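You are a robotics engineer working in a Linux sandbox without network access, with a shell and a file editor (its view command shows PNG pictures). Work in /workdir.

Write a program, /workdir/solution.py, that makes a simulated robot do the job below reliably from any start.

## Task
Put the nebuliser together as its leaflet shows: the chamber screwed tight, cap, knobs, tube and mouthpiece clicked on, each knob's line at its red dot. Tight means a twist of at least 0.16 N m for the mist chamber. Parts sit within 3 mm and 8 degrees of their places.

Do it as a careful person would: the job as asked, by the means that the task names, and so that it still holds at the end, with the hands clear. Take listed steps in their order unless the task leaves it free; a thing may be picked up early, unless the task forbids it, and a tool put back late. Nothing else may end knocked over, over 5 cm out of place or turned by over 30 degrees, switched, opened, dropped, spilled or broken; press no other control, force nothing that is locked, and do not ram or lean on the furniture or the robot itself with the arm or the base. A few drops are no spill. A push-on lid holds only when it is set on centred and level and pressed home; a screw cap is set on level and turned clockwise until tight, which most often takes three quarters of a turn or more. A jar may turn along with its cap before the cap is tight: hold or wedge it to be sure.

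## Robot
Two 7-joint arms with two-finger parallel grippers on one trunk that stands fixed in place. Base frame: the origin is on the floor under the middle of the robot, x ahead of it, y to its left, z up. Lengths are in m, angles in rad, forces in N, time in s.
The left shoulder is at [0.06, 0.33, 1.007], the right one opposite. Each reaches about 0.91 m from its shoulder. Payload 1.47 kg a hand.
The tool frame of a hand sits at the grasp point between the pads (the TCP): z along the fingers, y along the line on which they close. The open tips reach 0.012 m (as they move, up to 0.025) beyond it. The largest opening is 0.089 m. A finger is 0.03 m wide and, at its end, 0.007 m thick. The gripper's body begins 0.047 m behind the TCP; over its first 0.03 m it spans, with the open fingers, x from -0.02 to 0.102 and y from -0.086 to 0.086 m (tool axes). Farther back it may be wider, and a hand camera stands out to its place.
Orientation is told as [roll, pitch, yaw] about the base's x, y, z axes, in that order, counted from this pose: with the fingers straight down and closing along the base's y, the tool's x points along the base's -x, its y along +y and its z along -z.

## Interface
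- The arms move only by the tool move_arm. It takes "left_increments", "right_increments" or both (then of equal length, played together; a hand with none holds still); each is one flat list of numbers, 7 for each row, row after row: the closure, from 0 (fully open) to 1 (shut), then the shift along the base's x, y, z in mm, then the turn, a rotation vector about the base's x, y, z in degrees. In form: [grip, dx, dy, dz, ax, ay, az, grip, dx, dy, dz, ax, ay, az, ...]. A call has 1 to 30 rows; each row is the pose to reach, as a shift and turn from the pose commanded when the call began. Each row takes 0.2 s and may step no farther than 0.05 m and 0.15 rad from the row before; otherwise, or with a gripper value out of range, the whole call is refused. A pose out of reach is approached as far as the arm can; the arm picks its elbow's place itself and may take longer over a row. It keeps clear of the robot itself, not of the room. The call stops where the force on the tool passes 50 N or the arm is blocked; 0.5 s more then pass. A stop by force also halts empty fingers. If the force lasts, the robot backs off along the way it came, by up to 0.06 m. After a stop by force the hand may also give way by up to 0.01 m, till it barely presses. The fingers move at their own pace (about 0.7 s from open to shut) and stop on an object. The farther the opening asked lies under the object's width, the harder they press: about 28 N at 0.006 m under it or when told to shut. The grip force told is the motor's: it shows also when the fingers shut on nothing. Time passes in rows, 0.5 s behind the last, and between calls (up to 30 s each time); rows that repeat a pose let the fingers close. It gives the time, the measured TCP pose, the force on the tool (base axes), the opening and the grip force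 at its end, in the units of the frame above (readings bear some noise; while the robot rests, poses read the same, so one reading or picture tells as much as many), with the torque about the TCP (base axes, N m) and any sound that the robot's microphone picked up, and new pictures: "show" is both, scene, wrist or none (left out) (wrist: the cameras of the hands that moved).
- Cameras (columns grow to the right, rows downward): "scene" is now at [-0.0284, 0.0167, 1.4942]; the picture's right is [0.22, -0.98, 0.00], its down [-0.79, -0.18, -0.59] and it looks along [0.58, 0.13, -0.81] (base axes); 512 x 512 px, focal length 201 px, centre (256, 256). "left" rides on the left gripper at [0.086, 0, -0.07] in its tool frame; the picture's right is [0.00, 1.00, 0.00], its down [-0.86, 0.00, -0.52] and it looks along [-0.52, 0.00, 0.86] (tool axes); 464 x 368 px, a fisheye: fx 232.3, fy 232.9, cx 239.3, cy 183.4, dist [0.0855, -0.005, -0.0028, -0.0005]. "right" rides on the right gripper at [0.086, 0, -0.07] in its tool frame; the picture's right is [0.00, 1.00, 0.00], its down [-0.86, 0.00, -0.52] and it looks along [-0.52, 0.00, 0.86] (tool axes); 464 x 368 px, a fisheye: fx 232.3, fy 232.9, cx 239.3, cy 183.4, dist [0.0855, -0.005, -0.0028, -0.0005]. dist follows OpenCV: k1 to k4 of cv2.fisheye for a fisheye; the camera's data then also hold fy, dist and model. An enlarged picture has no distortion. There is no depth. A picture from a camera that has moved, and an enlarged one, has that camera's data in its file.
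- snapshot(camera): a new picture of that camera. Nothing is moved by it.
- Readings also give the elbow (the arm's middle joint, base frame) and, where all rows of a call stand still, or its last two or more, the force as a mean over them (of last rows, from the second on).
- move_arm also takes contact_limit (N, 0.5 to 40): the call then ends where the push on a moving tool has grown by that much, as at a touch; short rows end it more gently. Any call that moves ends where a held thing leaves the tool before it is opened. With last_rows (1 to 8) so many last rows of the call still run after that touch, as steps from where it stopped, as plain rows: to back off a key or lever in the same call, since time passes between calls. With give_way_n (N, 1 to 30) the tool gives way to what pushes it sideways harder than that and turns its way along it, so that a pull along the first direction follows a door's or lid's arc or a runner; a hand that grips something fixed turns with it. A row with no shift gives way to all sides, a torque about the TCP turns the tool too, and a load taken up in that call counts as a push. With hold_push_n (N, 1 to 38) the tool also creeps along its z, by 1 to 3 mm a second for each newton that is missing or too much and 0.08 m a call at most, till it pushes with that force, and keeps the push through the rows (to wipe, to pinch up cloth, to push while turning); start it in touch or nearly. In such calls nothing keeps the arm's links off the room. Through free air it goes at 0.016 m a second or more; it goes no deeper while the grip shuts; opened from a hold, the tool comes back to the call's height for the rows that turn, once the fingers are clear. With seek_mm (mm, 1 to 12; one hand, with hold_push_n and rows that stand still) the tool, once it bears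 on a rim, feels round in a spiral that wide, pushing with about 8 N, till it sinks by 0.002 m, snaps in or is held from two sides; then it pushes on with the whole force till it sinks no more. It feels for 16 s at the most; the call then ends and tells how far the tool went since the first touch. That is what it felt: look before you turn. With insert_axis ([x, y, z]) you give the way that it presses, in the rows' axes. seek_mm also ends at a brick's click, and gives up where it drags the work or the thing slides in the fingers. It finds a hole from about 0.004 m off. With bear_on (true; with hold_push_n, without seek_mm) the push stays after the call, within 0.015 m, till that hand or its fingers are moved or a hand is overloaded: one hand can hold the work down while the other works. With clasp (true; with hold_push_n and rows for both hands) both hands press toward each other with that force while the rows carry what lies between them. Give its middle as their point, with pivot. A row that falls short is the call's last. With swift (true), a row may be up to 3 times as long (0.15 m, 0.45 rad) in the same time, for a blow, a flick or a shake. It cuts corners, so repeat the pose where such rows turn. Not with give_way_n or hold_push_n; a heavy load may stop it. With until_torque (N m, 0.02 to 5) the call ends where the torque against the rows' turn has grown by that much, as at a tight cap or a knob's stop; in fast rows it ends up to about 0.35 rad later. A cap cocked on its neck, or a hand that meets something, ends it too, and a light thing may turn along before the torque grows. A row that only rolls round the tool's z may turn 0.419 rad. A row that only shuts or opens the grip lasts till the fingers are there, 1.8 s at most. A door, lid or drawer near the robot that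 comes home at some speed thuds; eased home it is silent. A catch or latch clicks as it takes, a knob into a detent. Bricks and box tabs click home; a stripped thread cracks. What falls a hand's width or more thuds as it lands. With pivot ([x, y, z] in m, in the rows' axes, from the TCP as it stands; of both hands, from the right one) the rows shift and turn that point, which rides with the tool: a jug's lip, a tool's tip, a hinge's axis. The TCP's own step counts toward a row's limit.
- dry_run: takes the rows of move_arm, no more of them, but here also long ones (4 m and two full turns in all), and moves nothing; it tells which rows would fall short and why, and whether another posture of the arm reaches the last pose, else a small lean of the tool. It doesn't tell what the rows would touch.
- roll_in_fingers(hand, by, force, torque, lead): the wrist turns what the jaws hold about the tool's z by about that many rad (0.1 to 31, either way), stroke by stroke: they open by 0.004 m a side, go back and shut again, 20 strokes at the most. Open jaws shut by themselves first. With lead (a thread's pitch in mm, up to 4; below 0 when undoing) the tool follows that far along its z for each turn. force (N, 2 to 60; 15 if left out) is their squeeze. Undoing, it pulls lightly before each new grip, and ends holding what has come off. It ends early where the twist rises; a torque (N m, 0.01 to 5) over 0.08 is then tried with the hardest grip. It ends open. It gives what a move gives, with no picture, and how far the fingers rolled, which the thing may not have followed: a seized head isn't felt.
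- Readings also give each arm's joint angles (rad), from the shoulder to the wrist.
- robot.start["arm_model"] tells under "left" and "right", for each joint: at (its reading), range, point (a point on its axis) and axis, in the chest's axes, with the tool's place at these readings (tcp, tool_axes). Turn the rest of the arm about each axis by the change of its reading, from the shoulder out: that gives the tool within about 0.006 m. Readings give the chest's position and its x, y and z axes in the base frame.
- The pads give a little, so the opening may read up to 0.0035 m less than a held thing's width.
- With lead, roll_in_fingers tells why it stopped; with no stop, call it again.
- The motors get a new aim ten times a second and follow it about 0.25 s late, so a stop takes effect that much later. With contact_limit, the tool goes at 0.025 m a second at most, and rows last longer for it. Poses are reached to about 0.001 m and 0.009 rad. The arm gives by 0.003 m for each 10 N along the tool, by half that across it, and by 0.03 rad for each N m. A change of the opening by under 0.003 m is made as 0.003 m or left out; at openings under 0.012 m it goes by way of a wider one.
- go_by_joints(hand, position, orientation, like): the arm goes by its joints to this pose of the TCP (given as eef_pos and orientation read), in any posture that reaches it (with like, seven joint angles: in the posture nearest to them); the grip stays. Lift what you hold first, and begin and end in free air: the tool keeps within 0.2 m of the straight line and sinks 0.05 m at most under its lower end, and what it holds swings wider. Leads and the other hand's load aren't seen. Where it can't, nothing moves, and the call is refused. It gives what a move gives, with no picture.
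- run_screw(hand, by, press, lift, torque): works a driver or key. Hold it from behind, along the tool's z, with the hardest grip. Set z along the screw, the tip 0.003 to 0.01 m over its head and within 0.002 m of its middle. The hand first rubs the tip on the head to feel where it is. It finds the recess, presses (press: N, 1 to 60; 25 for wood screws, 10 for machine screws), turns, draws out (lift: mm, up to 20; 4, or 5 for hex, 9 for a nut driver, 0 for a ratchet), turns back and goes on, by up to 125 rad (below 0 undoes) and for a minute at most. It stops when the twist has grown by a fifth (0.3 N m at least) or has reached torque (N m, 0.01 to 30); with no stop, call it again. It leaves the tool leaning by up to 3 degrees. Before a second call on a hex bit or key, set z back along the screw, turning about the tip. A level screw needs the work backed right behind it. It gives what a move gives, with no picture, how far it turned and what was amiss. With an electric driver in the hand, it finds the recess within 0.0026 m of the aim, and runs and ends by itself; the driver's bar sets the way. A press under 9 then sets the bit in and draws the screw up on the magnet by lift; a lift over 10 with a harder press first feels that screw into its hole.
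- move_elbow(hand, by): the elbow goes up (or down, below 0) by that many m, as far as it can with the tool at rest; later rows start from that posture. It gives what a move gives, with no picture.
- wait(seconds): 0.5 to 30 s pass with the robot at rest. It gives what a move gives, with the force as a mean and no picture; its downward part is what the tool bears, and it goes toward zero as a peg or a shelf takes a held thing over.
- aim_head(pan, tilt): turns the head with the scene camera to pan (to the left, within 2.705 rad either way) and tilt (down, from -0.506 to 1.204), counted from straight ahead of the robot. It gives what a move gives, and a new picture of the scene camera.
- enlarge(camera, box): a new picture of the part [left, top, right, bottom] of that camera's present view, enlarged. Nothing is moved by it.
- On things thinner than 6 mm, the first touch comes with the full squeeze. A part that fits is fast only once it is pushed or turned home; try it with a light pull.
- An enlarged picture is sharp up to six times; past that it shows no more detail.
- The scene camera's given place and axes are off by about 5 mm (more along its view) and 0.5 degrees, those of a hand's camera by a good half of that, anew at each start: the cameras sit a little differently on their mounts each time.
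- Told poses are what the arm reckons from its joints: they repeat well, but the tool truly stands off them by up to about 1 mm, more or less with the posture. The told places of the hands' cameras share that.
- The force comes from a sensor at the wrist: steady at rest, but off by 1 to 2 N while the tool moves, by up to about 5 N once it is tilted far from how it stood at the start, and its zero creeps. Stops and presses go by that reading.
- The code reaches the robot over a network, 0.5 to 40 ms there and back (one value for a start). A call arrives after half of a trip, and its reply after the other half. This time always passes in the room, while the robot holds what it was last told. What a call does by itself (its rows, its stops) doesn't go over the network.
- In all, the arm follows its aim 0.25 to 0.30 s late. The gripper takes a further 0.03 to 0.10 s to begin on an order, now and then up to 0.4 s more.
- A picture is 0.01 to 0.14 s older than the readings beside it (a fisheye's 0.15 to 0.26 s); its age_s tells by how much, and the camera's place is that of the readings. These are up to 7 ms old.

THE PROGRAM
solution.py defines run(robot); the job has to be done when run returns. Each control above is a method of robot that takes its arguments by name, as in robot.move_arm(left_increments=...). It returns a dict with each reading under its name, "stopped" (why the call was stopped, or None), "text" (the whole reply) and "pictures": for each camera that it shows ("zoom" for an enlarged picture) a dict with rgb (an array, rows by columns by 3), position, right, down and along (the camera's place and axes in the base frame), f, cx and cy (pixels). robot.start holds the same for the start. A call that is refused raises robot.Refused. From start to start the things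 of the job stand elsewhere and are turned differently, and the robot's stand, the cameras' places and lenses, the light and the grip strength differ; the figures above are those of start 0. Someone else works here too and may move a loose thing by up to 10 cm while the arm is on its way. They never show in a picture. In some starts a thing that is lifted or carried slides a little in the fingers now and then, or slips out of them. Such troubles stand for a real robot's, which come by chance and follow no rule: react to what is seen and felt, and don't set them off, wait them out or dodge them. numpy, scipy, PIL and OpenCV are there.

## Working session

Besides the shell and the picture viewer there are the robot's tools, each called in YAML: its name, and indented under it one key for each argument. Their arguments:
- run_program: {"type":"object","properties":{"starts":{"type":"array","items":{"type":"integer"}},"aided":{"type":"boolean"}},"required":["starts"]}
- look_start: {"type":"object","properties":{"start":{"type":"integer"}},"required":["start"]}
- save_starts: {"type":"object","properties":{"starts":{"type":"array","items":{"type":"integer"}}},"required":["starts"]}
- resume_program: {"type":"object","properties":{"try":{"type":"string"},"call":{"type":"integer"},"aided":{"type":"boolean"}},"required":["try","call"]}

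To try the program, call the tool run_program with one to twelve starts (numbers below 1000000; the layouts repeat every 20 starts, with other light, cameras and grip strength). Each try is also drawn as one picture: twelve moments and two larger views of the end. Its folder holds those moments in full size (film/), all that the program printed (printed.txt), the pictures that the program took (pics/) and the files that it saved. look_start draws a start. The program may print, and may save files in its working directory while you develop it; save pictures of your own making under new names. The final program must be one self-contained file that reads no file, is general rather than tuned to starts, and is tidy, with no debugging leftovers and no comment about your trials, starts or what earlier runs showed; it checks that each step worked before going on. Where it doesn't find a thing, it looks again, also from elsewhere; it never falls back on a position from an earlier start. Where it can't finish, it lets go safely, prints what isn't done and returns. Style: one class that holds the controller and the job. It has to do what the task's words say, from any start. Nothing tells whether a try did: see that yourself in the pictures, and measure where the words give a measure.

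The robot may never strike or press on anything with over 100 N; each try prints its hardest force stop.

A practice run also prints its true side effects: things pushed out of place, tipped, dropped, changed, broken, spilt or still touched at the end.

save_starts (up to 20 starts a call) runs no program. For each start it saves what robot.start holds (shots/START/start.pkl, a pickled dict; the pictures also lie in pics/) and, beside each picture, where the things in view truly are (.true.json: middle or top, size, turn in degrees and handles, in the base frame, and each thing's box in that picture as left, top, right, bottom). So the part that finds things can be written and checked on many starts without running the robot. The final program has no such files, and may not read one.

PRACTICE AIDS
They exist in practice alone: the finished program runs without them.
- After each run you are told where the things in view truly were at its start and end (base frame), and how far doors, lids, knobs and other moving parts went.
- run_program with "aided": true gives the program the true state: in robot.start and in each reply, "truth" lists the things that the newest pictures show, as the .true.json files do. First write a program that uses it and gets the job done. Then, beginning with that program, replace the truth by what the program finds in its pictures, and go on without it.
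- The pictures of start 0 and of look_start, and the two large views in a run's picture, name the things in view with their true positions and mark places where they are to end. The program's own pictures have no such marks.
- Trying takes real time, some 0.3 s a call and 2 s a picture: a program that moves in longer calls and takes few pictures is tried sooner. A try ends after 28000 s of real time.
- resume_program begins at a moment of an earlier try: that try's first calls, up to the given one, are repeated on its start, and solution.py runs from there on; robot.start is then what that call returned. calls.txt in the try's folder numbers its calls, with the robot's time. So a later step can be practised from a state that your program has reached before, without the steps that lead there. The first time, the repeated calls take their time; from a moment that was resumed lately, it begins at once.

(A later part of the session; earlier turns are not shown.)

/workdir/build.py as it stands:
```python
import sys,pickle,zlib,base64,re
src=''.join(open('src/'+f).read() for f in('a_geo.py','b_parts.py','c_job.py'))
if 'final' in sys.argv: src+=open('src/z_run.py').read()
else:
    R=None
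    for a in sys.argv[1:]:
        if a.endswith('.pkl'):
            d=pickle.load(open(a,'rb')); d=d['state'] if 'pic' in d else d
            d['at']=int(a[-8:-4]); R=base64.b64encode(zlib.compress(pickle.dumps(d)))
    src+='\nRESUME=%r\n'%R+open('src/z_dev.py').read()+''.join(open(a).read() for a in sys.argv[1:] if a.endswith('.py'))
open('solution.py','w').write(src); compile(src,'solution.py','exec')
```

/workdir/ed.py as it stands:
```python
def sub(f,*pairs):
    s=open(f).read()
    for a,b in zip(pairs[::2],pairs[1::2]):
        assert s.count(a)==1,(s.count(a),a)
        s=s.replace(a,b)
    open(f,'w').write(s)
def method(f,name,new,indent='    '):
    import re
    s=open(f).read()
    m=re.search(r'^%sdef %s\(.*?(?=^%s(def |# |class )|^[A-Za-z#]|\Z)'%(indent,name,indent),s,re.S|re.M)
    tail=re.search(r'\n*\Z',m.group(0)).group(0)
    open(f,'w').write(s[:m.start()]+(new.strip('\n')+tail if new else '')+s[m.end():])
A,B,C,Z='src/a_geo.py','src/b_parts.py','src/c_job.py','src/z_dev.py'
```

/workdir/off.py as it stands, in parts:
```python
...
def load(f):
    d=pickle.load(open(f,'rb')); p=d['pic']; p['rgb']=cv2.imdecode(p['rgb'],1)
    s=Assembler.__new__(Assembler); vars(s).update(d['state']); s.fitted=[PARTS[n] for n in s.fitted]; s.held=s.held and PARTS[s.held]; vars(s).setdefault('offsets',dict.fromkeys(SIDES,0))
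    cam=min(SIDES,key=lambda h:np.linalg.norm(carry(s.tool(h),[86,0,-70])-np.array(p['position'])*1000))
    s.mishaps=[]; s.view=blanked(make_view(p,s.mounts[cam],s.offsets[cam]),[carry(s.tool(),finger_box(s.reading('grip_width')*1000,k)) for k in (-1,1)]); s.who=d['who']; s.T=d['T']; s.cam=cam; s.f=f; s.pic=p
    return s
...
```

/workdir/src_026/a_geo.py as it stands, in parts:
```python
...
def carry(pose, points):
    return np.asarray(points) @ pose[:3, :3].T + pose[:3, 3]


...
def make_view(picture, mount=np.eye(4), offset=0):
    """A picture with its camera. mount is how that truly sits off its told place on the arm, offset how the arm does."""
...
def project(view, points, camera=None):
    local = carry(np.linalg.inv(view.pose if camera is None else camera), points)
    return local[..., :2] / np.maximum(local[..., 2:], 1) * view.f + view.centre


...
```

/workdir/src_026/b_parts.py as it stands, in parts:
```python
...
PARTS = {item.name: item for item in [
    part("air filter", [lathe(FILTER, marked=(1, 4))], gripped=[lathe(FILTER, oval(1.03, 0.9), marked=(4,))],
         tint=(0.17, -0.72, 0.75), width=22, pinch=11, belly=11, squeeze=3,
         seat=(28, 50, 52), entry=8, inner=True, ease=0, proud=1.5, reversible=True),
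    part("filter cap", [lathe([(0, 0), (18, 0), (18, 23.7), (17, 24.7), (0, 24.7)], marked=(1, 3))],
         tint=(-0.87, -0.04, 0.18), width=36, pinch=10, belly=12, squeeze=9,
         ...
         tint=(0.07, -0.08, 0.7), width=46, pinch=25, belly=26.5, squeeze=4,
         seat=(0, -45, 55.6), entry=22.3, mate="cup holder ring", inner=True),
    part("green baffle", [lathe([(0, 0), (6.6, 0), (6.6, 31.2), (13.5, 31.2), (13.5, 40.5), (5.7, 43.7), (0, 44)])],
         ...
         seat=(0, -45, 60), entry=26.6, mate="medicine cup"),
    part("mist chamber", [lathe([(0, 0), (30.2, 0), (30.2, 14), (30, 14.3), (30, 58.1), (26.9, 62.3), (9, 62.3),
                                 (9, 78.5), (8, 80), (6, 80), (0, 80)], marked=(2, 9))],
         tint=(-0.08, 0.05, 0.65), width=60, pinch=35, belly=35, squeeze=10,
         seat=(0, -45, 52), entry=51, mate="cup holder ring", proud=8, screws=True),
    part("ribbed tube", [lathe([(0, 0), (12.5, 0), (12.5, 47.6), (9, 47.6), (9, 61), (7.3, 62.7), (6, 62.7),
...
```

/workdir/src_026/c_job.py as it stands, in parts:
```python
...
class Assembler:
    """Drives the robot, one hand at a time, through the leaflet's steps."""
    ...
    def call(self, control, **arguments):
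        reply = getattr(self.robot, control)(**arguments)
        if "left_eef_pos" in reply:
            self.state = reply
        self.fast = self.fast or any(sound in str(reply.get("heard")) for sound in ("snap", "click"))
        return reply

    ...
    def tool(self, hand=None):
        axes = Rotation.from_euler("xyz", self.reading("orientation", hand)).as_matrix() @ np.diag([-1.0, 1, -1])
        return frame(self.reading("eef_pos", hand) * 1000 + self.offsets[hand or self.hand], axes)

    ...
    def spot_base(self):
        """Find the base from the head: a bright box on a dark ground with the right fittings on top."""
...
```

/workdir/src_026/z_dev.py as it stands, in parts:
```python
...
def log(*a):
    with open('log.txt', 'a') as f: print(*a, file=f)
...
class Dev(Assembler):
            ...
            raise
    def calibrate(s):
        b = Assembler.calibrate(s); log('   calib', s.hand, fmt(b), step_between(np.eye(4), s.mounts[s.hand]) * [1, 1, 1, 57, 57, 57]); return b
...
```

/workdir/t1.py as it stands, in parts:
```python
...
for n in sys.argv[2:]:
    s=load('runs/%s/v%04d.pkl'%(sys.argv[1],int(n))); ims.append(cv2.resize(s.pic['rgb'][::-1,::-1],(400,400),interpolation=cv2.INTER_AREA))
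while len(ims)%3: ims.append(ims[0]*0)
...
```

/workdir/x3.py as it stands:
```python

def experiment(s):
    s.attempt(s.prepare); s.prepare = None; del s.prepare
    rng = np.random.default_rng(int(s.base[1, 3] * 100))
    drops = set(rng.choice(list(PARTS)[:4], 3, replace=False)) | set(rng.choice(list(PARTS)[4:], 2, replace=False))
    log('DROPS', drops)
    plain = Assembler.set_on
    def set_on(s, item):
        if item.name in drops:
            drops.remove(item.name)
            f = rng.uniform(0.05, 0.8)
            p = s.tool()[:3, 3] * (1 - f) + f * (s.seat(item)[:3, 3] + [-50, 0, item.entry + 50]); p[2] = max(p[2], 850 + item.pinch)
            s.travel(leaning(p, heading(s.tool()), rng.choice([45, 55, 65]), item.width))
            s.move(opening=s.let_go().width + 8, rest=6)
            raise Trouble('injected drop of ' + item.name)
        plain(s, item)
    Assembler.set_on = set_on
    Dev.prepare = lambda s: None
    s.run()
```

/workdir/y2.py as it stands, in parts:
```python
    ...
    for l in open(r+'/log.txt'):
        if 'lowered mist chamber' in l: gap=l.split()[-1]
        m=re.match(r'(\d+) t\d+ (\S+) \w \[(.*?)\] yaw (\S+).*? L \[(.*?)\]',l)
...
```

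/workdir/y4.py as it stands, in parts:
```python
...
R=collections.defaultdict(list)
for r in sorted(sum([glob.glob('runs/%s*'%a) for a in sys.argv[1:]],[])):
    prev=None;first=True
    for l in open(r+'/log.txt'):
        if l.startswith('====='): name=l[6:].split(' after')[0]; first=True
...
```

```bash
cd /workdir && cat > y5.py <<'E'
from off import *
import sys,re
for r in sorted(sum([glob.glob('runs/%s*'%a) for a in sys.argv[1:]],[])):
    txt=open(r+'/log.txt').read()
    if 'lowered mist chamber' not in txt: continue
    t=txt[txt.index('===== mist chamber'):txt.index('lowered mist chamber')]
    m=re.findall(r'fit (\d+) seen_from_above cup holder ring \S+ \[(.*?)\]',t)[-1]; ring=np.array(m[1].split(),float)
    n=re.findall(r'fit (\d+) seen_from_above mist chamber \S+ \[(.*?)\]',t)[-2]
    s=load(r+'/v%04d.pkl'%int(n[0])); d=np.array(n[1].split(),float)-s.tool()[:3,3]
    seat=s.seat(PARTS['mist chamber'])[:3,3]
    st=[np.array(x.split(),float)+d-seat for x in re.findall(r'lower/lower/play \w \[(.*?)\].*stopped',t)]
    print(r[5:],'ring',(ring-seat)[:2],'stops',' '.join('%.1f,%.1f/%.0f'%tuple(x) for x in st))
E
python3 y5.py 026 025 024
```

```text
024_start23 ring [-0.56 -0.38] stops -0.9,-0.0/9
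025_start21 ring [ 0.69 -0.74] stops 1.2,-0.7/16
025_start24 ring [0.43 0.67] stops 0.9,1.0/16
026_start30 ring [0.57 0.84] stops 0.4,1.3/16 -1.1,0.0/8
026_start32 ring [-0.05 -0.39] stops -0.2,-0.3/9
026_start34 ring [0.07 0.15] stops 0.0,-0.4/16 0.1,1.4/17 -0.5,1.1/17 -1.4,0.8/9
026_start35 ring [-0.46  0.24] stops -0.5,0.5/9
026_start37 ring [ 0.55 -0.13] stops 0.8,-0.2/16 -0.4,-0.4/8
026_start38 ring [-0.14 -0.74] stops 0.6,-0.9/16 -1.0,-0.7/9
026_start53 ring [ 0.98 -1.12] stops 1.6,-1.0/16 2.2,-0.2/16 1.6,0.6/16 -0.2,0.1/8
026_start59 ring [ 0.28 -1.02] stops 0.5,-1.6/16 0.9,-1.1/16 0.4,0.0/9
```

```bash
cd /workdir && cat > e19.py <<'E'
from ed import *
sub(B,'entry=22.3, mate="cup holder ring", inner','entry=22.3, inner','entry=51, mate="cup holder ring", proud','entry=51, proud')
sub(Z,'''    def calibrate(s):''','''    def spot_base(s):
        Assembler.spot_base(s)
        c = project(make_view(s.state['pictures']['scene']), carry(s.board, [290, 0, 130])).astype(int)
        cv2.imwrite('leaflet.jpg', s.call('enlarge', camera='scene', box=[*(c - 55).tolist(), *(c + 55).tolist()])['pictures']['zoom']['rgb'][:, :, ::-1])
    def calibrate(s):''')
sub('x3.py','''    drops = set(rng.choice(list(PARTS)[:4], 3, replace=False)) | set(rng.choice(list(PARTS)[4:], 2, replace=False))''',
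'''    drops = set(rng.choice(list(PARTS)[:4], 1, replace=False)) | set(rng.choice(list(PARTS)[4:], 3, replace=False))''',
'rng.choice([45, 55, 65])','rng.choice([22, 30, 40])')
E
python3 e19.py; python3 build.py x3.py; grep -h -B3 "held thing" runs/01[5-9]*/log.txt runs/02[1-6]*/log.txt | grep -v "fit\|^ *held" | cut -c1-110 | sed 's/  */ /g' | head -60
```

```text
31 t67 pick r [ 680.3 -128.6 811.3] yaw 19.7 sl 153.2 L [-0.4 -0.9 -0.4 0.04] w 46.5 0 
32 t68 pick r [ 678. -127.4 789.1] yaw 20.1 sl 153.0 L [-0.6 -0.8 -0.4 0.01] w 46.5 0 
33 t69 pick/settle r [ 679.2 -127.4 788.7] yaw 20.0 sl 153.0 L [-0.3 -0.6 -0.3 0.02] w 46.5 0 
34 t71 pick/grip r [ 679.2 -127.4 788.8] yaw 20.0 sl 153.0 L [-0.5 -0.7 -0.3 0.01] w 20.4 2 stopped in ro
--
58 t102 pick r [ 677.5 -197.3 807.7] yaw 20.0 sl 152.9 L [-0.1 0.3 -0.3 -0.04] w 35.6 23 
59 t105 set_on/travel r [666.2 -13.2 876.2] yaw 19.8 sl 153.0 L [-0.1 0.3 -0.1 -0.03] w 26.3 0 stopped in 
--
31 t75 pick/take/play r [ 689.4 -125.8 809.6] yaw 20.3 sl 153.0 L [-0.1 -0.5 -0.1 0.02] w 41.9 0 
32 t76 pick/take/play r [ 689.5 -126.2 787. ] yaw 20.0 sl 152.9 L [-0.1 -0.3 0. 0.02] w 41.9 0 
33 t78 take/grip/play r [ 689.7 -126.2 787.1] yaw 19.7 sl 152.9 L [ 0.1 -0.1 0.2 0.01] w 21.2 0 stopped 
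--
35 t86 pick/take/play r [609.7 -75.5 810.4] yaw 50.1 sl 153.4 L [-0.7 0. -0.2 -0.04] w 42.5 0 
36 t87 pick/take/play r [611.1 -75.6 789. ] yaw 50.1 sl 152.8 L [-0.9 -0.5 0.1 -0.02] w 42.5 0 
37 t89 take/grip/play r [611.1 -76.6 789.2] yaw 50.1 sl 152.8 L [-0.6 -0.2 -0.3 -0.04] w 20.5 4 stopped in 
--
58 t118 lift/play r [ 663.5 -190.9 806.2] yaw 20.1 sl 153.1 L [ 0.1 0. -0.3 0.01] w 35.5 23 
59 t119 set_on/travel/play r [ 662.9 -191.3 855.9] yaw 20.2 sl 153.1 L [ 0.1 -0.2 -0.5 0.02] w 26.3 0 sto
--
59 t174 pick/take/play l [677.4 23.9 863.6] yaw -40.1 sl 153.0 L [-0.9 0.2 -0.1 0.01] w 42.5 0 
60 t176 pick/take/play l [677.7 24.6 841. ] yaw -40.1 sl 153.0 L [-0.8 0.4 -0.2 -0.01] w 42.5 0 
61 t177 take/grip/play l [677.6 24.5 841.1] yaw -40.1 sl 153.0 L [ 0. 0.1 0. -0.02] w 20.3 3 stopped i
62 t178 take/grip/play l [677.5 24.4 841.3] yaw -40.1 sl 153.0 L [-0.1 0. 0.2 0. ] w 21.2 0 stopped in ro
--
366 t1039 put_down/travel/play r [612.17 -27.27 858.71] yaw 1.7 sl 105.1 L [-0.1 -0.2 0.2 0.01] w 23.2 22
367 t1044 put_down/travel/play r [ 590.37 -187.27 803.81] yaw -39.9 sl 165.0 L [-0.1 -0.2 -0.2 0.02] w 14
--
718 t1712 lift/play r [ 771.57 -120.17 803.61] yaw 49.9 sl 160.0 L [-0.2 -0. -0.6 -0.02] w 24.5 28 
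719 t1714 set_on/travel/play r [ 746.27 -121.47 867.81] yaw 50.1 sl 146.9 L [-0.3 0.1 -0.6 -0.06] w 16.0 
--
122 t356 pick/take/play l [570.4 -40.4 810.6] yaw -69.8 sl 165.1 L [ 0.4 0.5 0.8 -0.04] w 42.3 0 {'harde
123 t358 pick/take/play l [570.3 -40.4 781.1] yaw -69.8 sl 165.1 L [ 0.5 0.7 0.9 -0.04] w 42.3 0 {'harde
124 t359 take/grip/play l [570.7 -41.2 781.9] yaw -69.7 sl 165.0 L [ 0.5 -0.2 0.5 -0.01] w 20.1 3 stopped 
--
311 t762 rearrange/lift/play r [595.46 -29.86 798.72] yaw 13.6 sl 104.9 L [ 0. -0.2 -0.3 0.03] w 23.7 27 
312 t777 put_down/travel/play r [569.66 21.24 848.52] yaw 83.4 sl 171.5 L [-0.1 0.1 1.2 -0.07] w 14.7 0 
```

```bash
cd /workdir && cat x3.py && cat build.py && wc -l src/*.py solution.py && ls runs | tail -5
```

```text
def experiment(s):
    s.attempt(s.prepare); s.prepare = None; del s.prepare
    rng = np.random.default_rng(int(s.base[1, 3] * 100))
    drops = set(rng.choice(list(PARTS)[:4], 1, replace=False)) | set(rng.choice(list(PARTS)[4:], 3, replace=False))
    log('DROPS', drops)
    plain = Assembler.set_on
    def set_on(s, item):
        if item.name in drops:
            drops.remove(item.name)
            f = rng.uniform(0.05, 0.8)
            p = s.tool()[:3, 3] * (1 - f) + f * (s.seat(item)[:3, 3] + [-50, 0, item.entry + 50]); p[2] = max(p[2], 850 + item.pinch)
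            s.travel(leaning(p, heading(s.tool()), rng.choice([22, 30, 40]), item.width))
            s.move(opening=s.let_go().width + 8, rest=6)
            raise Trouble('injected drop of ' + item.name)
        plain(s, item)
    Assembler.set_on = set_on
    Dev.prepare = lambda s: None
    s.run()
import sys,pickle,zlib,base64,re
src=''.join(open('src/'+f).read() for f in('a_geo.py','b_parts.py','c_job.py'))
if 'final' in sys.argv: src+=open('src/z_run.py').read()
else:
    R=None
    for a in sys.argv[1:]:
        if a.endswith('.pkl'):
            d=pickle.load(open(a,'rb')); d=d['state'] if 'pic' in d else d
            d['at']=int(a[-8:-4]); R=base64.b64encode(zlib.compress(pickle.dumps(d)))
    src+='\nRESUME=%r\n'%R+open('src/z_dev.py').read()+''.join(open(a).read() for a in sys.argv[1:] if a.endswith('.py'))
open('solution.py','w').write(src); compile(src,'solution.py','exec')
   386 src/a_geo.py
   168 src/b_parts.py
   922 src/c_job.py
    81 src/z_dev.py
     4 src/z_run.py
  1578 solution.py
  3139 total
026_start35
026_start37
026_start38
026_start53
026_start59
```

```bash
cd /workdir && cat src/c_job.py | head -520
```

```text
SIDES = {"left": 1, "right": -1}
OTHER = {"left": "right", "right": "left"}
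EASY_STRETCH = 260, 600
FREE_AIR = 1060
TOO_AWKWARD = 45
ATTEMPTS = 10
TIGHT = 0.4
HARDEST_PRESS = 42


class Trouble(Exception):
    """A step that did not work."""


class Assembler:
    """Drives the robot, one hand at a time, through the leaflet's steps."""

    def __init__(self, robot):
        self.robot = robot
        self.state = robot.start
        self.hand = "right"
        self.openings = dict.fromkeys(SIDES, FULL_OPENING)
        self.zero = np.zeros(6)
        self.mounts = {hand: np.eye(4) for hand in SIDES}
        self.offsets = {hand: np.zeros(3) for hand in SIDES}
        self.lenses = {hand: (np.linalg.inv(self.tool(hand)) @ make_view(picture).told, picture)
                       for hand, picture in robot.start["pictures"].items() if hand in SIDES}
        self.base = None
        self.board = None
        self.loose = {}
        self.fitted = []
        self.held = None
        self.hold = None
        self.left_at = None
        self.fast = False
        self.mishaps = []

    # Readings

    def call(self, control, **arguments):
        reply = getattr(self.robot, control)(**arguments)
        if "left_eef_pos" in reply:
            self.state = reply
        self.fast = self.fast or any(sound in str(reply.get("heard")) for sound in ("snap", "click"))
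        return reply

    def reading(self, name, hand=None):
        return np.array(self.state[f"{hand or self.hand}_{name}"], float)

    def tool(self, hand=None):
        axes = Rotation.from_euler("xyz", self.reading("orientation", hand)).as_matrix() @ np.diag([-1.0, 1, -1])
        return frame(self.reading("eef_pos", hand) * 1000 + self.offsets[hand or self.hand], axes)

    def shoulder(self, hand=None):
        return np.array([60, 330 * SIDES[hand or self.hand], 1007])

    def load(self):
        """Force and torque on the tool since it was last tared."""
        return np.r_[self.reading("force"), self.reading("ft_torque")] - self.zero

    def tare(self):
        self.zero = self.zero + self.load()

    def torque(self, centre):
        """The torque on the tool, taken about the centre."""
        load = self.load()
        return load[3:] + np.cross((self.tool()[:3, 3] - centre) / 1000, load[:3])

    def aside(self, tool, hand=None):
        """How far the wrist is rolled from its middle with the tool at this pose, in degrees."""
        return wrapped(heading(tool) - bearing_of(tool[:3, 3] - self.shoulder(hand)))

    def strain(self, tool, hand=None):
        """By how much the arm is stretched too far, or below zero folded too much, with the tool at this pose."""
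        length = stretch(self.shoulder(hand), tool)
        return length - np.clip(length, *EASY_STRETCH)

    # Motion

    def play(self, steps, **options):
        """Run one row for each step from the present pose; returns why it was stopped, if it was."""
        grip = 1 - self.openings[self.hand] / FULL_OPENING
        rows = [float(value) for step in steps for value in (grip, *step[:3], *np.degrees(step[3:]))]
        return self.call("move_arm", **{f"{self.hand}_increments": rows}, **options)["stopped"]

    def grips(self):
        """Whether the fingers press on something; slack ones are closed again first."""
        for _ in range(3):
            if self.reading("finger_force") < 1:
                self.play(np.zeros((3, 6)))
        return self.reading("finger_force") >= 1

    def move(self, *poses, opening=None, pace=35, rest=0, **options):
        """Go through the poses, then stand for some rows; returns why it was stopped, if it was."""
        if opening is not None:
            self.openings[self.hand] = min(opening, FULL_OPENING)
        way = route([self.tool(), *(poses or [self.tool()])], pace)
        way += way[-1:] * rest
        for first in range(0, len(way) - 1, 30):
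            stopped = self.play([step_between(way[first], pose) for pose in way[first + 1:first + 31]], **options)
            if self.held and not self.grips():
                raise Trouble(f"the {self.let_go().name} slipped out of the fingers")
            if stopped:
                return stopped
        return None

    def let_go(self):
        """Note that the held part is no longer in the fingers, and where it left them."""
        item, self.held, self.left_at = self.held, None, self.tool() @ self.hold
        return item

    def settle(self, pose, within=0.4):
        """Correct the tool's place until the fingertips are where the pose has them."""
        for _ in range(4):
            error = carry(pose, [0, 0, 30]) - carry(self.tool(), [0, 0, 30])
            if np.linalg.norm(error * [1, 1, 0.3]) < within:
                return
            self.move(frame(0.8 * error) @ self.tool(), rest=1)
        if np.linalg.norm(error) > 3:
            raise Trouble(f"the {self.hand} hand does not get to its place")

    def travel(self, goal, opening=None):
        """Go to the goal high enough for the hand and its load to clear everything on the way."""
        start = self.tool()
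        if len(route([start, goal], 3)) == 2 and opening in (None, self.openings[self.hand]):
            return
        points = hand_points(max(self.openings[self.hand], opening or 0))
        if self.held:
            points = np.vstack([points, carry(self.hold, envelope(self.held))])
        swing = self.aside(goal) - self.aside(start)
        for level in np.arange(min(start[2, 3], goal[2, 3]), max(start[2, 3], goal[2, 3]) + 250, 10):
            first, last = (raised(pose, max(level - pose[2, 3], 0)) for pose in (start, goal))
            begin, end = (pose @ frame(axes=turn("y", min(0, 35 - tilt_of(pose)))) for pose in (first, last))
            across = [first, begin, swung(begin, begin[:3, 3], swing / 2 if abs(swing) > 120 else 0), end, last]
            swept = np.vstack([carry(pose, points) for pose in route(across, 10)])
            if min(self.clearance(swept), swept[:, 2].min() - self.board[2, 3]) > 12:
                break
        if self.clearance(carry(start, points)) < 4:
            self.move(first, pace=22)
        self.move(*across, goal, opening=opening, pace=22 if self.held else 35, rest=3)
        if len(route([self.tool(), goal], 10)) > 2:
            raise Trouble(f"the {self.hand} hand does not get to its place")

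    def hover(self, goal):
        """Bring the open hand to the goal, or as near as it easily gets while it keeps clear of everything."""
        for _ in range(40):
            points = carry(goal, hand_points(FULL_OPENING))
            if self.clearance(points) < 15:
                goal = raised(goal, 10)
            else:
                excess = max(0, 10 - self.before_leaflet(points)) or self.strain(goal)
                goal = frame(np.clip(excess, -10, 10) * unit((self.shoulder() - goal[:3, 3]) * LEVEL)) @ goal
        try:
            self.travel(goal, FULL_OPENING)
        except Trouble:
            self.move(raised(self.tool(), max(0, FREE_AIR - self.tool()[2, 3])), rest=3)
            if self.clearance(carry(raised(self.tool(), -50), hand_points(FULL_OPENING))) < 30:
                raise
            self.unwind(raised(self.rest_pose(self.hand), 100))
            self.travel(goal, FULL_OPENING)

    def unwind(self, goal):
        """Go to a goal in free air by the joints, into the posture that all the work starts from."""
        angles = Rotation.from_matrix(goal[:3, :3] @ np.diag([-1.0, 1, -1])).as_euler("xyz")
        self.call("go_by_joints", hand=self.hand, position=(goal[:3, 3] / 1000).tolist(),
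                  orientation=angles.tolist(), like=[0, 0.3, 0, 1.9, 0, 0.7, 0])

    def rest_pose(self, hand):
        return leaning(np.array([620, 380 * SIDES[hand], 960]), 0, 15, FULL_OPENING)

    def use(self, hand):
        """Change the working hand, with the other one out of its way."""
        if hand != self.hand:
            for self.hand in (OTHER[hand], hand):
                self.hover(self.rest_pose(self.hand))

    def send_idle_hand(self, goal):
        held, self.held, self.hand = self.held, None, OTHER[self.hand]
        try:
            self.hover(goal)
        finally:
            self.held, self.hand = held, OTHER[self.hand]

    def watch(self, item):
        """Bring the idle hand to where its camera sees the part's seat from the side."""
        bearing = -115 * SIDES[self.hand]
        point = carry(self.seat(item), [0, 0, item.entry]) + turn("z", bearing) @ [190, 0, 70]
        self.send_idle_hand(leaning(point, bearing, -22, FULL_OPENING))

    def bear(self, push, aim=None):
        """Bring the downward push to about this many newtons, with little push to the side and over the aim.

        The arm sags outward as it is loaded, the more the lower it reaches, so the step goes inward too.
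        """
        force, tool = self.load()[:3], self.tool()
        outward = unit((tool[:3, 3] - self.shoulder()) * LEVEL)
        more = push - force[2]
        astray = 0 if aim is None else carry(tool, [0, 0, 30]) - carry(aim, [0, 0, 30])
        shift = (0.15 * force - 0.6 * astray) * LEVEL - more * (UP + 0.0014 * (1075 - tool[2, 3]) * outward)
        self.move(nudged(tool, np.r_[shift, 0.0018 * more * np.cross(UP, outward)]), pace=3, rest=2)

    def unload(self):
        """Take the push off the tool, and off a held part also that to the side."""
        for _ in range(6):
            force = self.load()[:3]
            if force[2] > 1.5:
                self.bear(max(0, force[2] - 20))
            elif self.held and np.linalg.norm(force * LEVEL) > 0.9:
                self.move(frame(0.35 * np.clip(force, -4, 4) * LEVEL) @ self.tool(), rest=2)
            else:
                return

    # What is where

    def to_do(self):
        return list(PARTS.values())[len(self.fitted):]

    def spin(self, item, pose):
        """By how many degrees a part has to be turned to face as the leaflet shows."""
        return wrapped(heading(self.base) - heading(pose), item.period) if item.period else 0

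    def sits(self, item, pose, gap):
        """Whether a part with this pose is on its seat, at most gap too high."""
        seat = self.seat(item)
        return (apart(pose, seat) < 3 and pose[2, 3] < seat[2, 3] + gap and slant(pose) < 6
                and abs(self.spin(item, pose)) < (7.5 if self.fast else 4.5))

    def seat(self, item):
        return self.base @ item.seat

    def things(self, but=None):
        """The parts that lie about or are fitted, with their poses."""
        poses = dict(self.loose, **{item.name: self.seat(item) for item in self.fitted})
        return [(PARTS[name], pose) for name, pose in poses.items() if not but or name != but.name]

    def covers(self, but=None):
        """The shapes and poses of all that may hide something from a camera."""
        in_hand = [(self.held, self.tool() @ self.hold)] if self.held and self.held is not but else []
        return [(item.shape, pose) for item, pose in self.things(but) + in_hand]

    def clearance(self, points, but=None):
        """How near the points come to the base and the parts."""
        local = carry(np.linalg.inv(self.base), points)
        gaps = [np.maximum((abs(local[:, :2]) - BASE_HALF).max(axis=1), local[:, 2] - BASE_TOP)]
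        posts = [(self.base @ frame(place), radius, height) for place, radius, height in BASE_POSTS]
        posts += [(pose, item.radius, item.height) for item, pose in self.things(but)]
        for pose, radius, height in posts:
            x, y, z = carry(np.linalg.inv(pose), points).T
            gaps.append(np.maximum(np.hypot(x, y) - radius, abs(z - height / 2) - height / 2))
        return np.min(gaps)

    def before_leaflet(self, points):
        """How near the points come to the leaflet that stands behind the board."""
        return BOARD_HALF[0] + 55 - carry(np.linalg.inv(self.board), points)[:, 0].max()

    # Seeing

    def look(self, point, radius, hand=None):
        """An enlarged view of the surroundings of a point from a hand's camera."""
        hand = hand or self.hand
        place, lens = self.lenses[hand]
        local = carry(np.linalg.inv(self.tool(hand) @ place), point)
        matrix = np.array([[lens["f"], 0, lens["cx"]], [0, lens["fy"], lens["cy"]], [0, 0, 1]])
        pixel = cv2.fisheye.distortPoints((local[:2] / local[2]).reshape(1, 1, 2), matrix, np.array(lens["dist"]))
        size = int(np.clip(2 * radius * lens["f"] / np.linalg.norm(local), 78, 330))
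        corner = np.clip(pixel[0, 0] - size / 2, 0, np.array(lens["rgb"].shape[1::-1]) - size).astype(int)
        reply = self.call("enlarge", camera=hand, box=[*corner.tolist(), *(corner + size).tolist()])
        fingers = [carry(self.tool(), finger_box(self.reading("grip_width") * 1000, side)) for side in (-1, 1)]
        return blanked(make_view(reply["pictures"]["zoom"], self.mounts[hand], self.offsets[hand]), fingers)

    def look_at(self, item, pose, margin=15, hand=None):
        return self.look(carry(pose, [0, 0, 0.6 * item.height]), max(item.radius, item.height / 3) + margin, hand)

    def look_at_base(self, margin=0):
        return self.look(carry(self.base, [0, 0, BASE_TOP]), BASE_HALF[1] + margin)

    def spot_base(self):
        """Find the base from the head: a bright box on a dark ground with the right fittings on top."""
        inner = grid(1, 1 / 3) * [45, 80, 0]
        outer = inner[(abs(inner[:, :2]) > [44, 79]).any(axis=1)] * [2.4, 1.35, 0]
        places = grid(350, 10) + [700, 0, 784]
        for pan, tilt in ((0, 0.8), (0.3, 0.7), (-0.3, 0.9)):
            wide = make_view(self.call("aim_head", pan=pan, tilt=tilt)["pictures"]["scene"])
            light = np.log(wide.rgb.min(axis=2) + 8)
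            boxes = []
            for angle in range(-90, 90, 10):
                box, ground = (sample(light, project(wide, places[:, None] + points @ turn("z", angle).T))
                               for points in (inner, outer))
                contrast = box.mean(axis=1) - ground.mean(axis=1) - box.std(axis=1)
                boxes.append((contrast.max(), angle, contrast.argmax()))
            _, angle, index = max(boxes)
            corner = np.clip(project(wide, places[index]) - 43, 0, len(light) - 86).astype(int)
            reply = self.call("enlarge", camera="scene", box=[*corner.tolist(), *(corner + 86).tolist()])
            guesses = [frame(places[index] - 34 * UP, turn("z", angle + flip + change))
                       for flip in (0, 180) for change in range(-10, 11, 2)]
            self.base, score = best_pose(make_view(reply["pictures"]["zoom"]), BASE, guesses, grid(36, 1.5))
            if score > 0.3:
                self.board = self.base @ BOARD
                return
        raise Trouble("the base is not to be seen")

    def match_base(self, view, reach, depth):
        """The base's pose in a view, if it is within reach of where it is thought to be and depth along the view."""
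        pose, covers = self.base, self.covers()
        ray = unit(carry(pose, [0, 0, BASE_TOP]) - view.pose[:3, 3])
        for shifts, depths, step in ((grid(reach, 1.2), np.arange(-depth, depth + 1, 5), reach / 16),
                                     (grid(3, 0.75), np.arange(-4, 5, 2), 0.7)):
            guesses = [frame(along * ray) @ pose @ frame(axes=turn("z", step * k))
                       for along in depths for k in range(-2, 3)]
            pose, _ = best_pose(view, BASE, guesses, shifts, covers)
        pose, share = fit_pose([view], BASE, pose, [3, 3, 3, 0.0005 * depth, 0.0005 * depth, 0.03], covers)
        return pose if share > 0.5 else None

    def feel_base(self, pose):
        """Touch the top of the base lightly; returns its pose at the true height."""
        touch = fingertips_on(carry(pose, [22, 3, BASE_TOP]), -20 * SIDES[self.hand])
        self.move(raised(touch, 35), opening=7, rest=4)
        touched = self.move(raised(touch, -25), pace=2.5, contact_limit=3)
        height = self.tool()[2, 3] - touch[2, 3]
        self.move(raised(self.tool(), 50))
        if not touched:
            raise Trouble("the base is not to be felt")
        return raised(pose, height)

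    def calibrate(self):
        """From views of the base and a touch, find how the camera sits on the hand; returns the base's pose."""
        marks = np.array([(-8, 64, 52), (-8, 18, 52), (28, 50, 56), (0, -45, 52), (0, -45, 68)], float)
        sights = []
        for bearing, tilt, back in ((10, 20, 70), (-30, 38, 40), (-70, 25, 60), (-30, 10, 100)):
            bearing *= SIDES[self.hand]
            point = carry(self.base, [0, 0, 110]) + turn("z", bearing) @ [-back, 0, 0]
            self.move(leaning(point, bearing, tilt, FULL_OPENING), opening=FULL_OPENING, rest=3)
            view = self.look_at_base(10)
            pose = self.match_base(view, 28, 20)
            if pose is not None:
                sights.append((view, pose))
        if len(sights) < 3:
            raise Trouble("the base is not where it seemed to be")
        felt = self.feel_base(frame(sights[0][1][:3, 3], turn("z", heading(sights[0][1]))))
        slack = np.array([30, 30, 0.2, 0.002, 0.002, 0.2, 2.5, 2.5, 7, 0.005, 0.005, 0.005])

        def misfit(amounts):
            base, mount = nudged(felt, (amounts * slack)[:6]), nudged(np.eye(4), (amounts * slack)[6:])
            errors = [project(view, carry(base, marks), view.told @ mount) - project(view, carry(pose, marks))
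                      for view, pose in sights]
            return np.r_[amounts, np.ravel(errors) / 0.7]

        result = least_squares(misfit, np.zeros(12))
        if np.std(result.fun) > 2.5:
            raise Trouble("the views of the base do not agree")
        self.mounts[self.hand] = nudged(np.eye(4), (result.x * slack)[6:])
        return nudged(felt, (result.x * slack)[:6] * [1, 1, 1, 0, 0, 1])

    def overlook(self, middle):
        """A wide view from above a point, with the board's colour in it."""
        self.use("left" if middle[1] > 0 else "right")
        point = [np.clip(middle[0] - 45, 625, 700), middle[1], self.board[2, 3] + 190]
        self.hover(leaning(point, 0, 20, FULL_OPENING))
        view = self.look(middle, 250)
        return view, np.median(sample(view.rgb, project(view, self.surfaces(view)[0][::20])), axis=0)

    def surfaces(self, view):
        """Places in view on the board, on the base and on the table around the board."""
        spread = grid(BOARD_HALF.max() + 140, 2)
        places = carry(self.board, spread)
        pixels = project(view, places)
        seen = ((pixels > 15) & (pixels < np.array(view.rgb.shape[1::-1]) - 15)).all(axis=1)
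        off_board = (abs(spread[:, :2]) - BOARD_HALF).max(axis=1)
        on_table = (spread[:, 0] > -BOARD_HALF[0] - 16) & (spread[:, 0] < BOARD_HALF[0] + 50)
        off_base = (abs(carry(np.linalg.inv(self.base), places)[:, :2]) - BASE_HALF).max(axis=1)
        return (places[seen & (off_board < 0) & (off_base > 5)], places[seen & (off_base < 0)] + UP * BASE_TOP,
                places[seen & (off_board > 5) & on_table] - UP * BOARD_THICKNESS)

    def sightings(self, view, ground, item, places, attitudes):
        """Scores and poses for the part resting in one of the attitudes at a place that has its colour."""
        if not len(places):
            return
        paint = likeness(view, ground, item.tint) * view.open
        scale = view.f / np.linalg.norm(places.mean(axis=0) - view.pose[:3, 3])
        soft = cv2.GaussianBlur(paint, (0, 0), 0.6 * item.radius * scale)
        pixels = np.clip(project(view, places + UP * item.height / 2), 0, np.array(soft.shape[::-1]) - 1).astype(int)
        places = places[soft[pixels[:, 1], pixels[:, 0]] > 0.15]
        cells = np.rint(places / 60)
        for cell in np.unique(cells, axis=0):
            near = places[(cells == cell).all(axis=1)]
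            guesses = [resting(item, near.mean(axis=0), axes) for axes in attitudes]
            pose, _ = best_pose(view, item.shape, guesses, near - near.mean(axis=0), paint=paint)
            pose, score = best_pose(view, item.shape, [pose], grid(4, 0.7), paint=paint)
            yield score, item, pose

    def survey(self, middle):
        """Look over the board around a point and note where the loose parts stand."""
        view, ground = self.overlook(middle)
        places = self.surfaces(view)[0]
        sightings = [sighting for item in self.to_do()
                     for sighting in self.sightings(view, ground, item, places, [self.base[:3, :3]])]
        found = {}
        for score, item, pose in sorted(sightings, key=lambda sighting: -sighting[0]):
            free = all(apart(pose, other) > item.radius + PARTS[name].radius - 3 for name, other in found.items())
            if score > 0.3 and free and item.name not in found:
                found[item.name] = pose
        self.loose.update(found)
        return found

    def look_round(self, item, middle):
        """Close views of a point from four sides."""
        self.use("left" if middle[1] > 0 else "right")
        bearing = bearing_of(middle - self.shoulder())
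        views = []
        for offset, tilt in (((25, 0, 55), 8), ((-50, 95, 60), 22), ((-120, 0, 50), 45), ((-50, -95, 60), 22)):
            self.hover(leaning(middle + turn("z", bearing) @ offset, bearing, tilt, FULL_OPENING))
            views.append(self.look(middle, max(item.radius, item.height / 2) + 28))
        return views

    def examine(self, item, middle, views):
        """The pose of a part whose middle is near the point, however it lies, and how well the views agree with it."""
        covers = self.covers(item) + [(BASE + HOUSING, self.base)]
        shifts = np.vstack([grid(7.5, 1.5) + UP * height for height in range(-8, 13, 4)])
        rough, fine = [], []
        for axes in ATTITUDES:
            pose = frame(middle - axes[:, 2] * item.height / 2, axes)
            each = np.array([match(view, item.shape, pose, shifts, coarse=True) for view in views])
            scores = each.sum(axis=0) + each.max(axis=1).sum()
            rough.append((-scores.max() - 9 * (slant(pose) < 1), frame(shifts[scores.argmax()]) @ pose))
        for _ in range(5):
            guess = cheapest(rough)[1]
            rough = [found for found in rough if abs(found[1][:3, 2] @ guess[:3, 2]) < 0.95]
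            for pose in (guess, flipped(item, guess)):
                shifted = views
                for windows in ((3, 2.5, 2, 1.5, 1), (1.5, 1, 0.7), (0.6, 0.5)):
                    pose, _ = fit_pose(shifted, item.shape, pose, [3, 3, 3, 0.2, 0.2, 0.2], covers, windows)
                    shifted = [aligned(view, item.shape, pose, covers) for view in views]
                share = np.sort([agreement(view, item.shape, pose, covers) for view in shifted]) @ [0.1, 0.3, 0.3, 0.3]
                facing = [max(0, unit(pose[:3, 3] - view.pose[:3, 3]) @ pose[:3, 2] - 0.2) for view in views]
                hollow = [agreement(view, item.mouth, pose) - 0.45 if item.mouth else 0 for view in shifted]
                fine.append((-share - np.dot(facing, hollow), pose, share))
        return cheapest(fine)[1:]

    def strays(self, item, spot, view, ground):
        """Scores and poses for a lost part around a spot, from all in the view that known things do not account for."""
        known = [carry(pose, envelope(other)) for other, pose in self.things(item)]
        base = [carry(self.base, np.vstack([grid(1, 2) * [*BASE_HALF + 2, 0] + UP * z for z in (0, BASE_TOP)]))]
        for places, covers, doubt in zip(self.surfaces(view), (known + base, known, known + base), (0, 0.15, 0.2)):
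            places = places[np.linalg.norm((places - spot[:3, 3]) * LEVEL, axis=1) < 200]
            for score, _, pose in self.sightings(blanked(view, covers), ground, item, places, ATTITUDES):
                yield score - doubt - apart(pose, spot) / 2500, pose

    def suspects(self, item):
        """Poses that a lost part may have, the likelier ones first."""
        start = self.board if self.left_at is None else self.left_at
        if apart(start, self.seat(item)) < 8:
            yield self.seat(item)
        spots = [self.board @ frame((x, y, 0)) for x, y in product((-70, 110), (0, 150, -150, 340, -340))]
        found, tried = [], []
        for spot in [start] + sorted(spots, key=lambda spot: apart(spot, start)) + [None]:
            if spot is not None:
                found += self.strays(item, spot, *self.overlook(spot[:3, 3]))
            for score, pose in sorted(found, key=lambda stray: -stray[0]):
                middle = middle_of(item, pose)
                if (score > 0.23 or spot is None) and all(np.linalg.norm(middle - at) > 15 for at in tried):
                    tried.append(middle)
                    yield pose

    def search(self, item):
        """Look everywhere for a lost part, and note where and how it lies."""
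        pose, best = None, 0.35
        for guess in islice(self.suspects(item), 12):
            self.loose[item.name], middle = guess, middle_of(item, guess)
            try:
                seen, share = self.examine(item, middle, self.look_round(item, middle))
            finally:
                del self.loose[item.name]
            if share > best:
                pose, best = seen, share
            if share > 0.52:
                break
        if pose is None:
            raise Trouble(f"the {item.name} is not to be seen")
        if item.reversible and slant(pose) > 100:
            pose = flipped(item, pose)
        if slant(pose) < 7:
            pose = tipped(pose, middle_of(item, pose), np.cross(pose[:3, 2], UP))
        drop = min(self.board[2, 3] - lowest(item, pose) + np.array([-BOARD_THICKNESS, 0, BASE_TOP]), key=abs)
        self.loose[item.name] = raised(pose, drop if abs(drop) < 3 and apart(pose, self.seat(item)) > 5 else 0)
        self.park()

    def find(self, item):
        """Look for a loose part around where it last stood, and else everywhere; returns its pose."""
        stood = item.name in self.loose and slant(self.loose[item.name]) < 5
        self.left_at = self.loose.pop(item.name, self.left_at)
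        if not stood or item.name not in self.survey(self.left_at[:3, 3]):
            self.search(item)
            self.overlook(self.loose[item.name][:3, 3])
            if apart(self.loose[item.name], self.seat(item)) < 15:
                self.find_base()
        return self.measure(item) if item.period and slant(self.loose[item.name]) < 5 else self.loose[item.name]

    def measure(self, item):
        """Take a close look at a loose part and note its exact pose."""
        pose = self.loose[item.name]
        view, covers = self.look_at(item, pose), self.covers(item)
        pose, _ = best_pose(view, item.shape, [pose], grid(8, 1), covers)
        if item.period:
            guesses = [pose @ frame(axes=turn("z", angle)) for angle in range(0, item.period, 6)]
            pose, _ = best_pose(view, item.shape, guesses, grid(3, 0.75), covers)
        pose, share = fit_pose([view], item.shape, pose, [3, 3, 0, 0, 0, 0.2 * bool(item.period)], covers)
        if share < 0.35:
            raise Trouble(f"the {item.name} is not where it was")
        self.loose[item.name] = pose
        return pose

    def seen_from_above(self, view, item, guess, reach=2.5):
        """The part's pose in a view from the working hand, given its height and its lean."""
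        shape, covers = item.gripped if item is self.held else item.shape, self.covers(item)
        pose, _ = best_pose(view, shape, [guess], grid(reach, 0.5), covers)
        return fit_pose([view], shape, pose, [1, 1, 0, 0, 0, 0.1 * bool(item.period)], covers)

    def seen_from_side(self, view, item, guess, reach):
        """The part's pose in a view from the idle hand, which tells its height and its lean well."""
        ray = unit((guess[:3, 3] - view.pose[:3, 3]) * [1, 1, 0])
```

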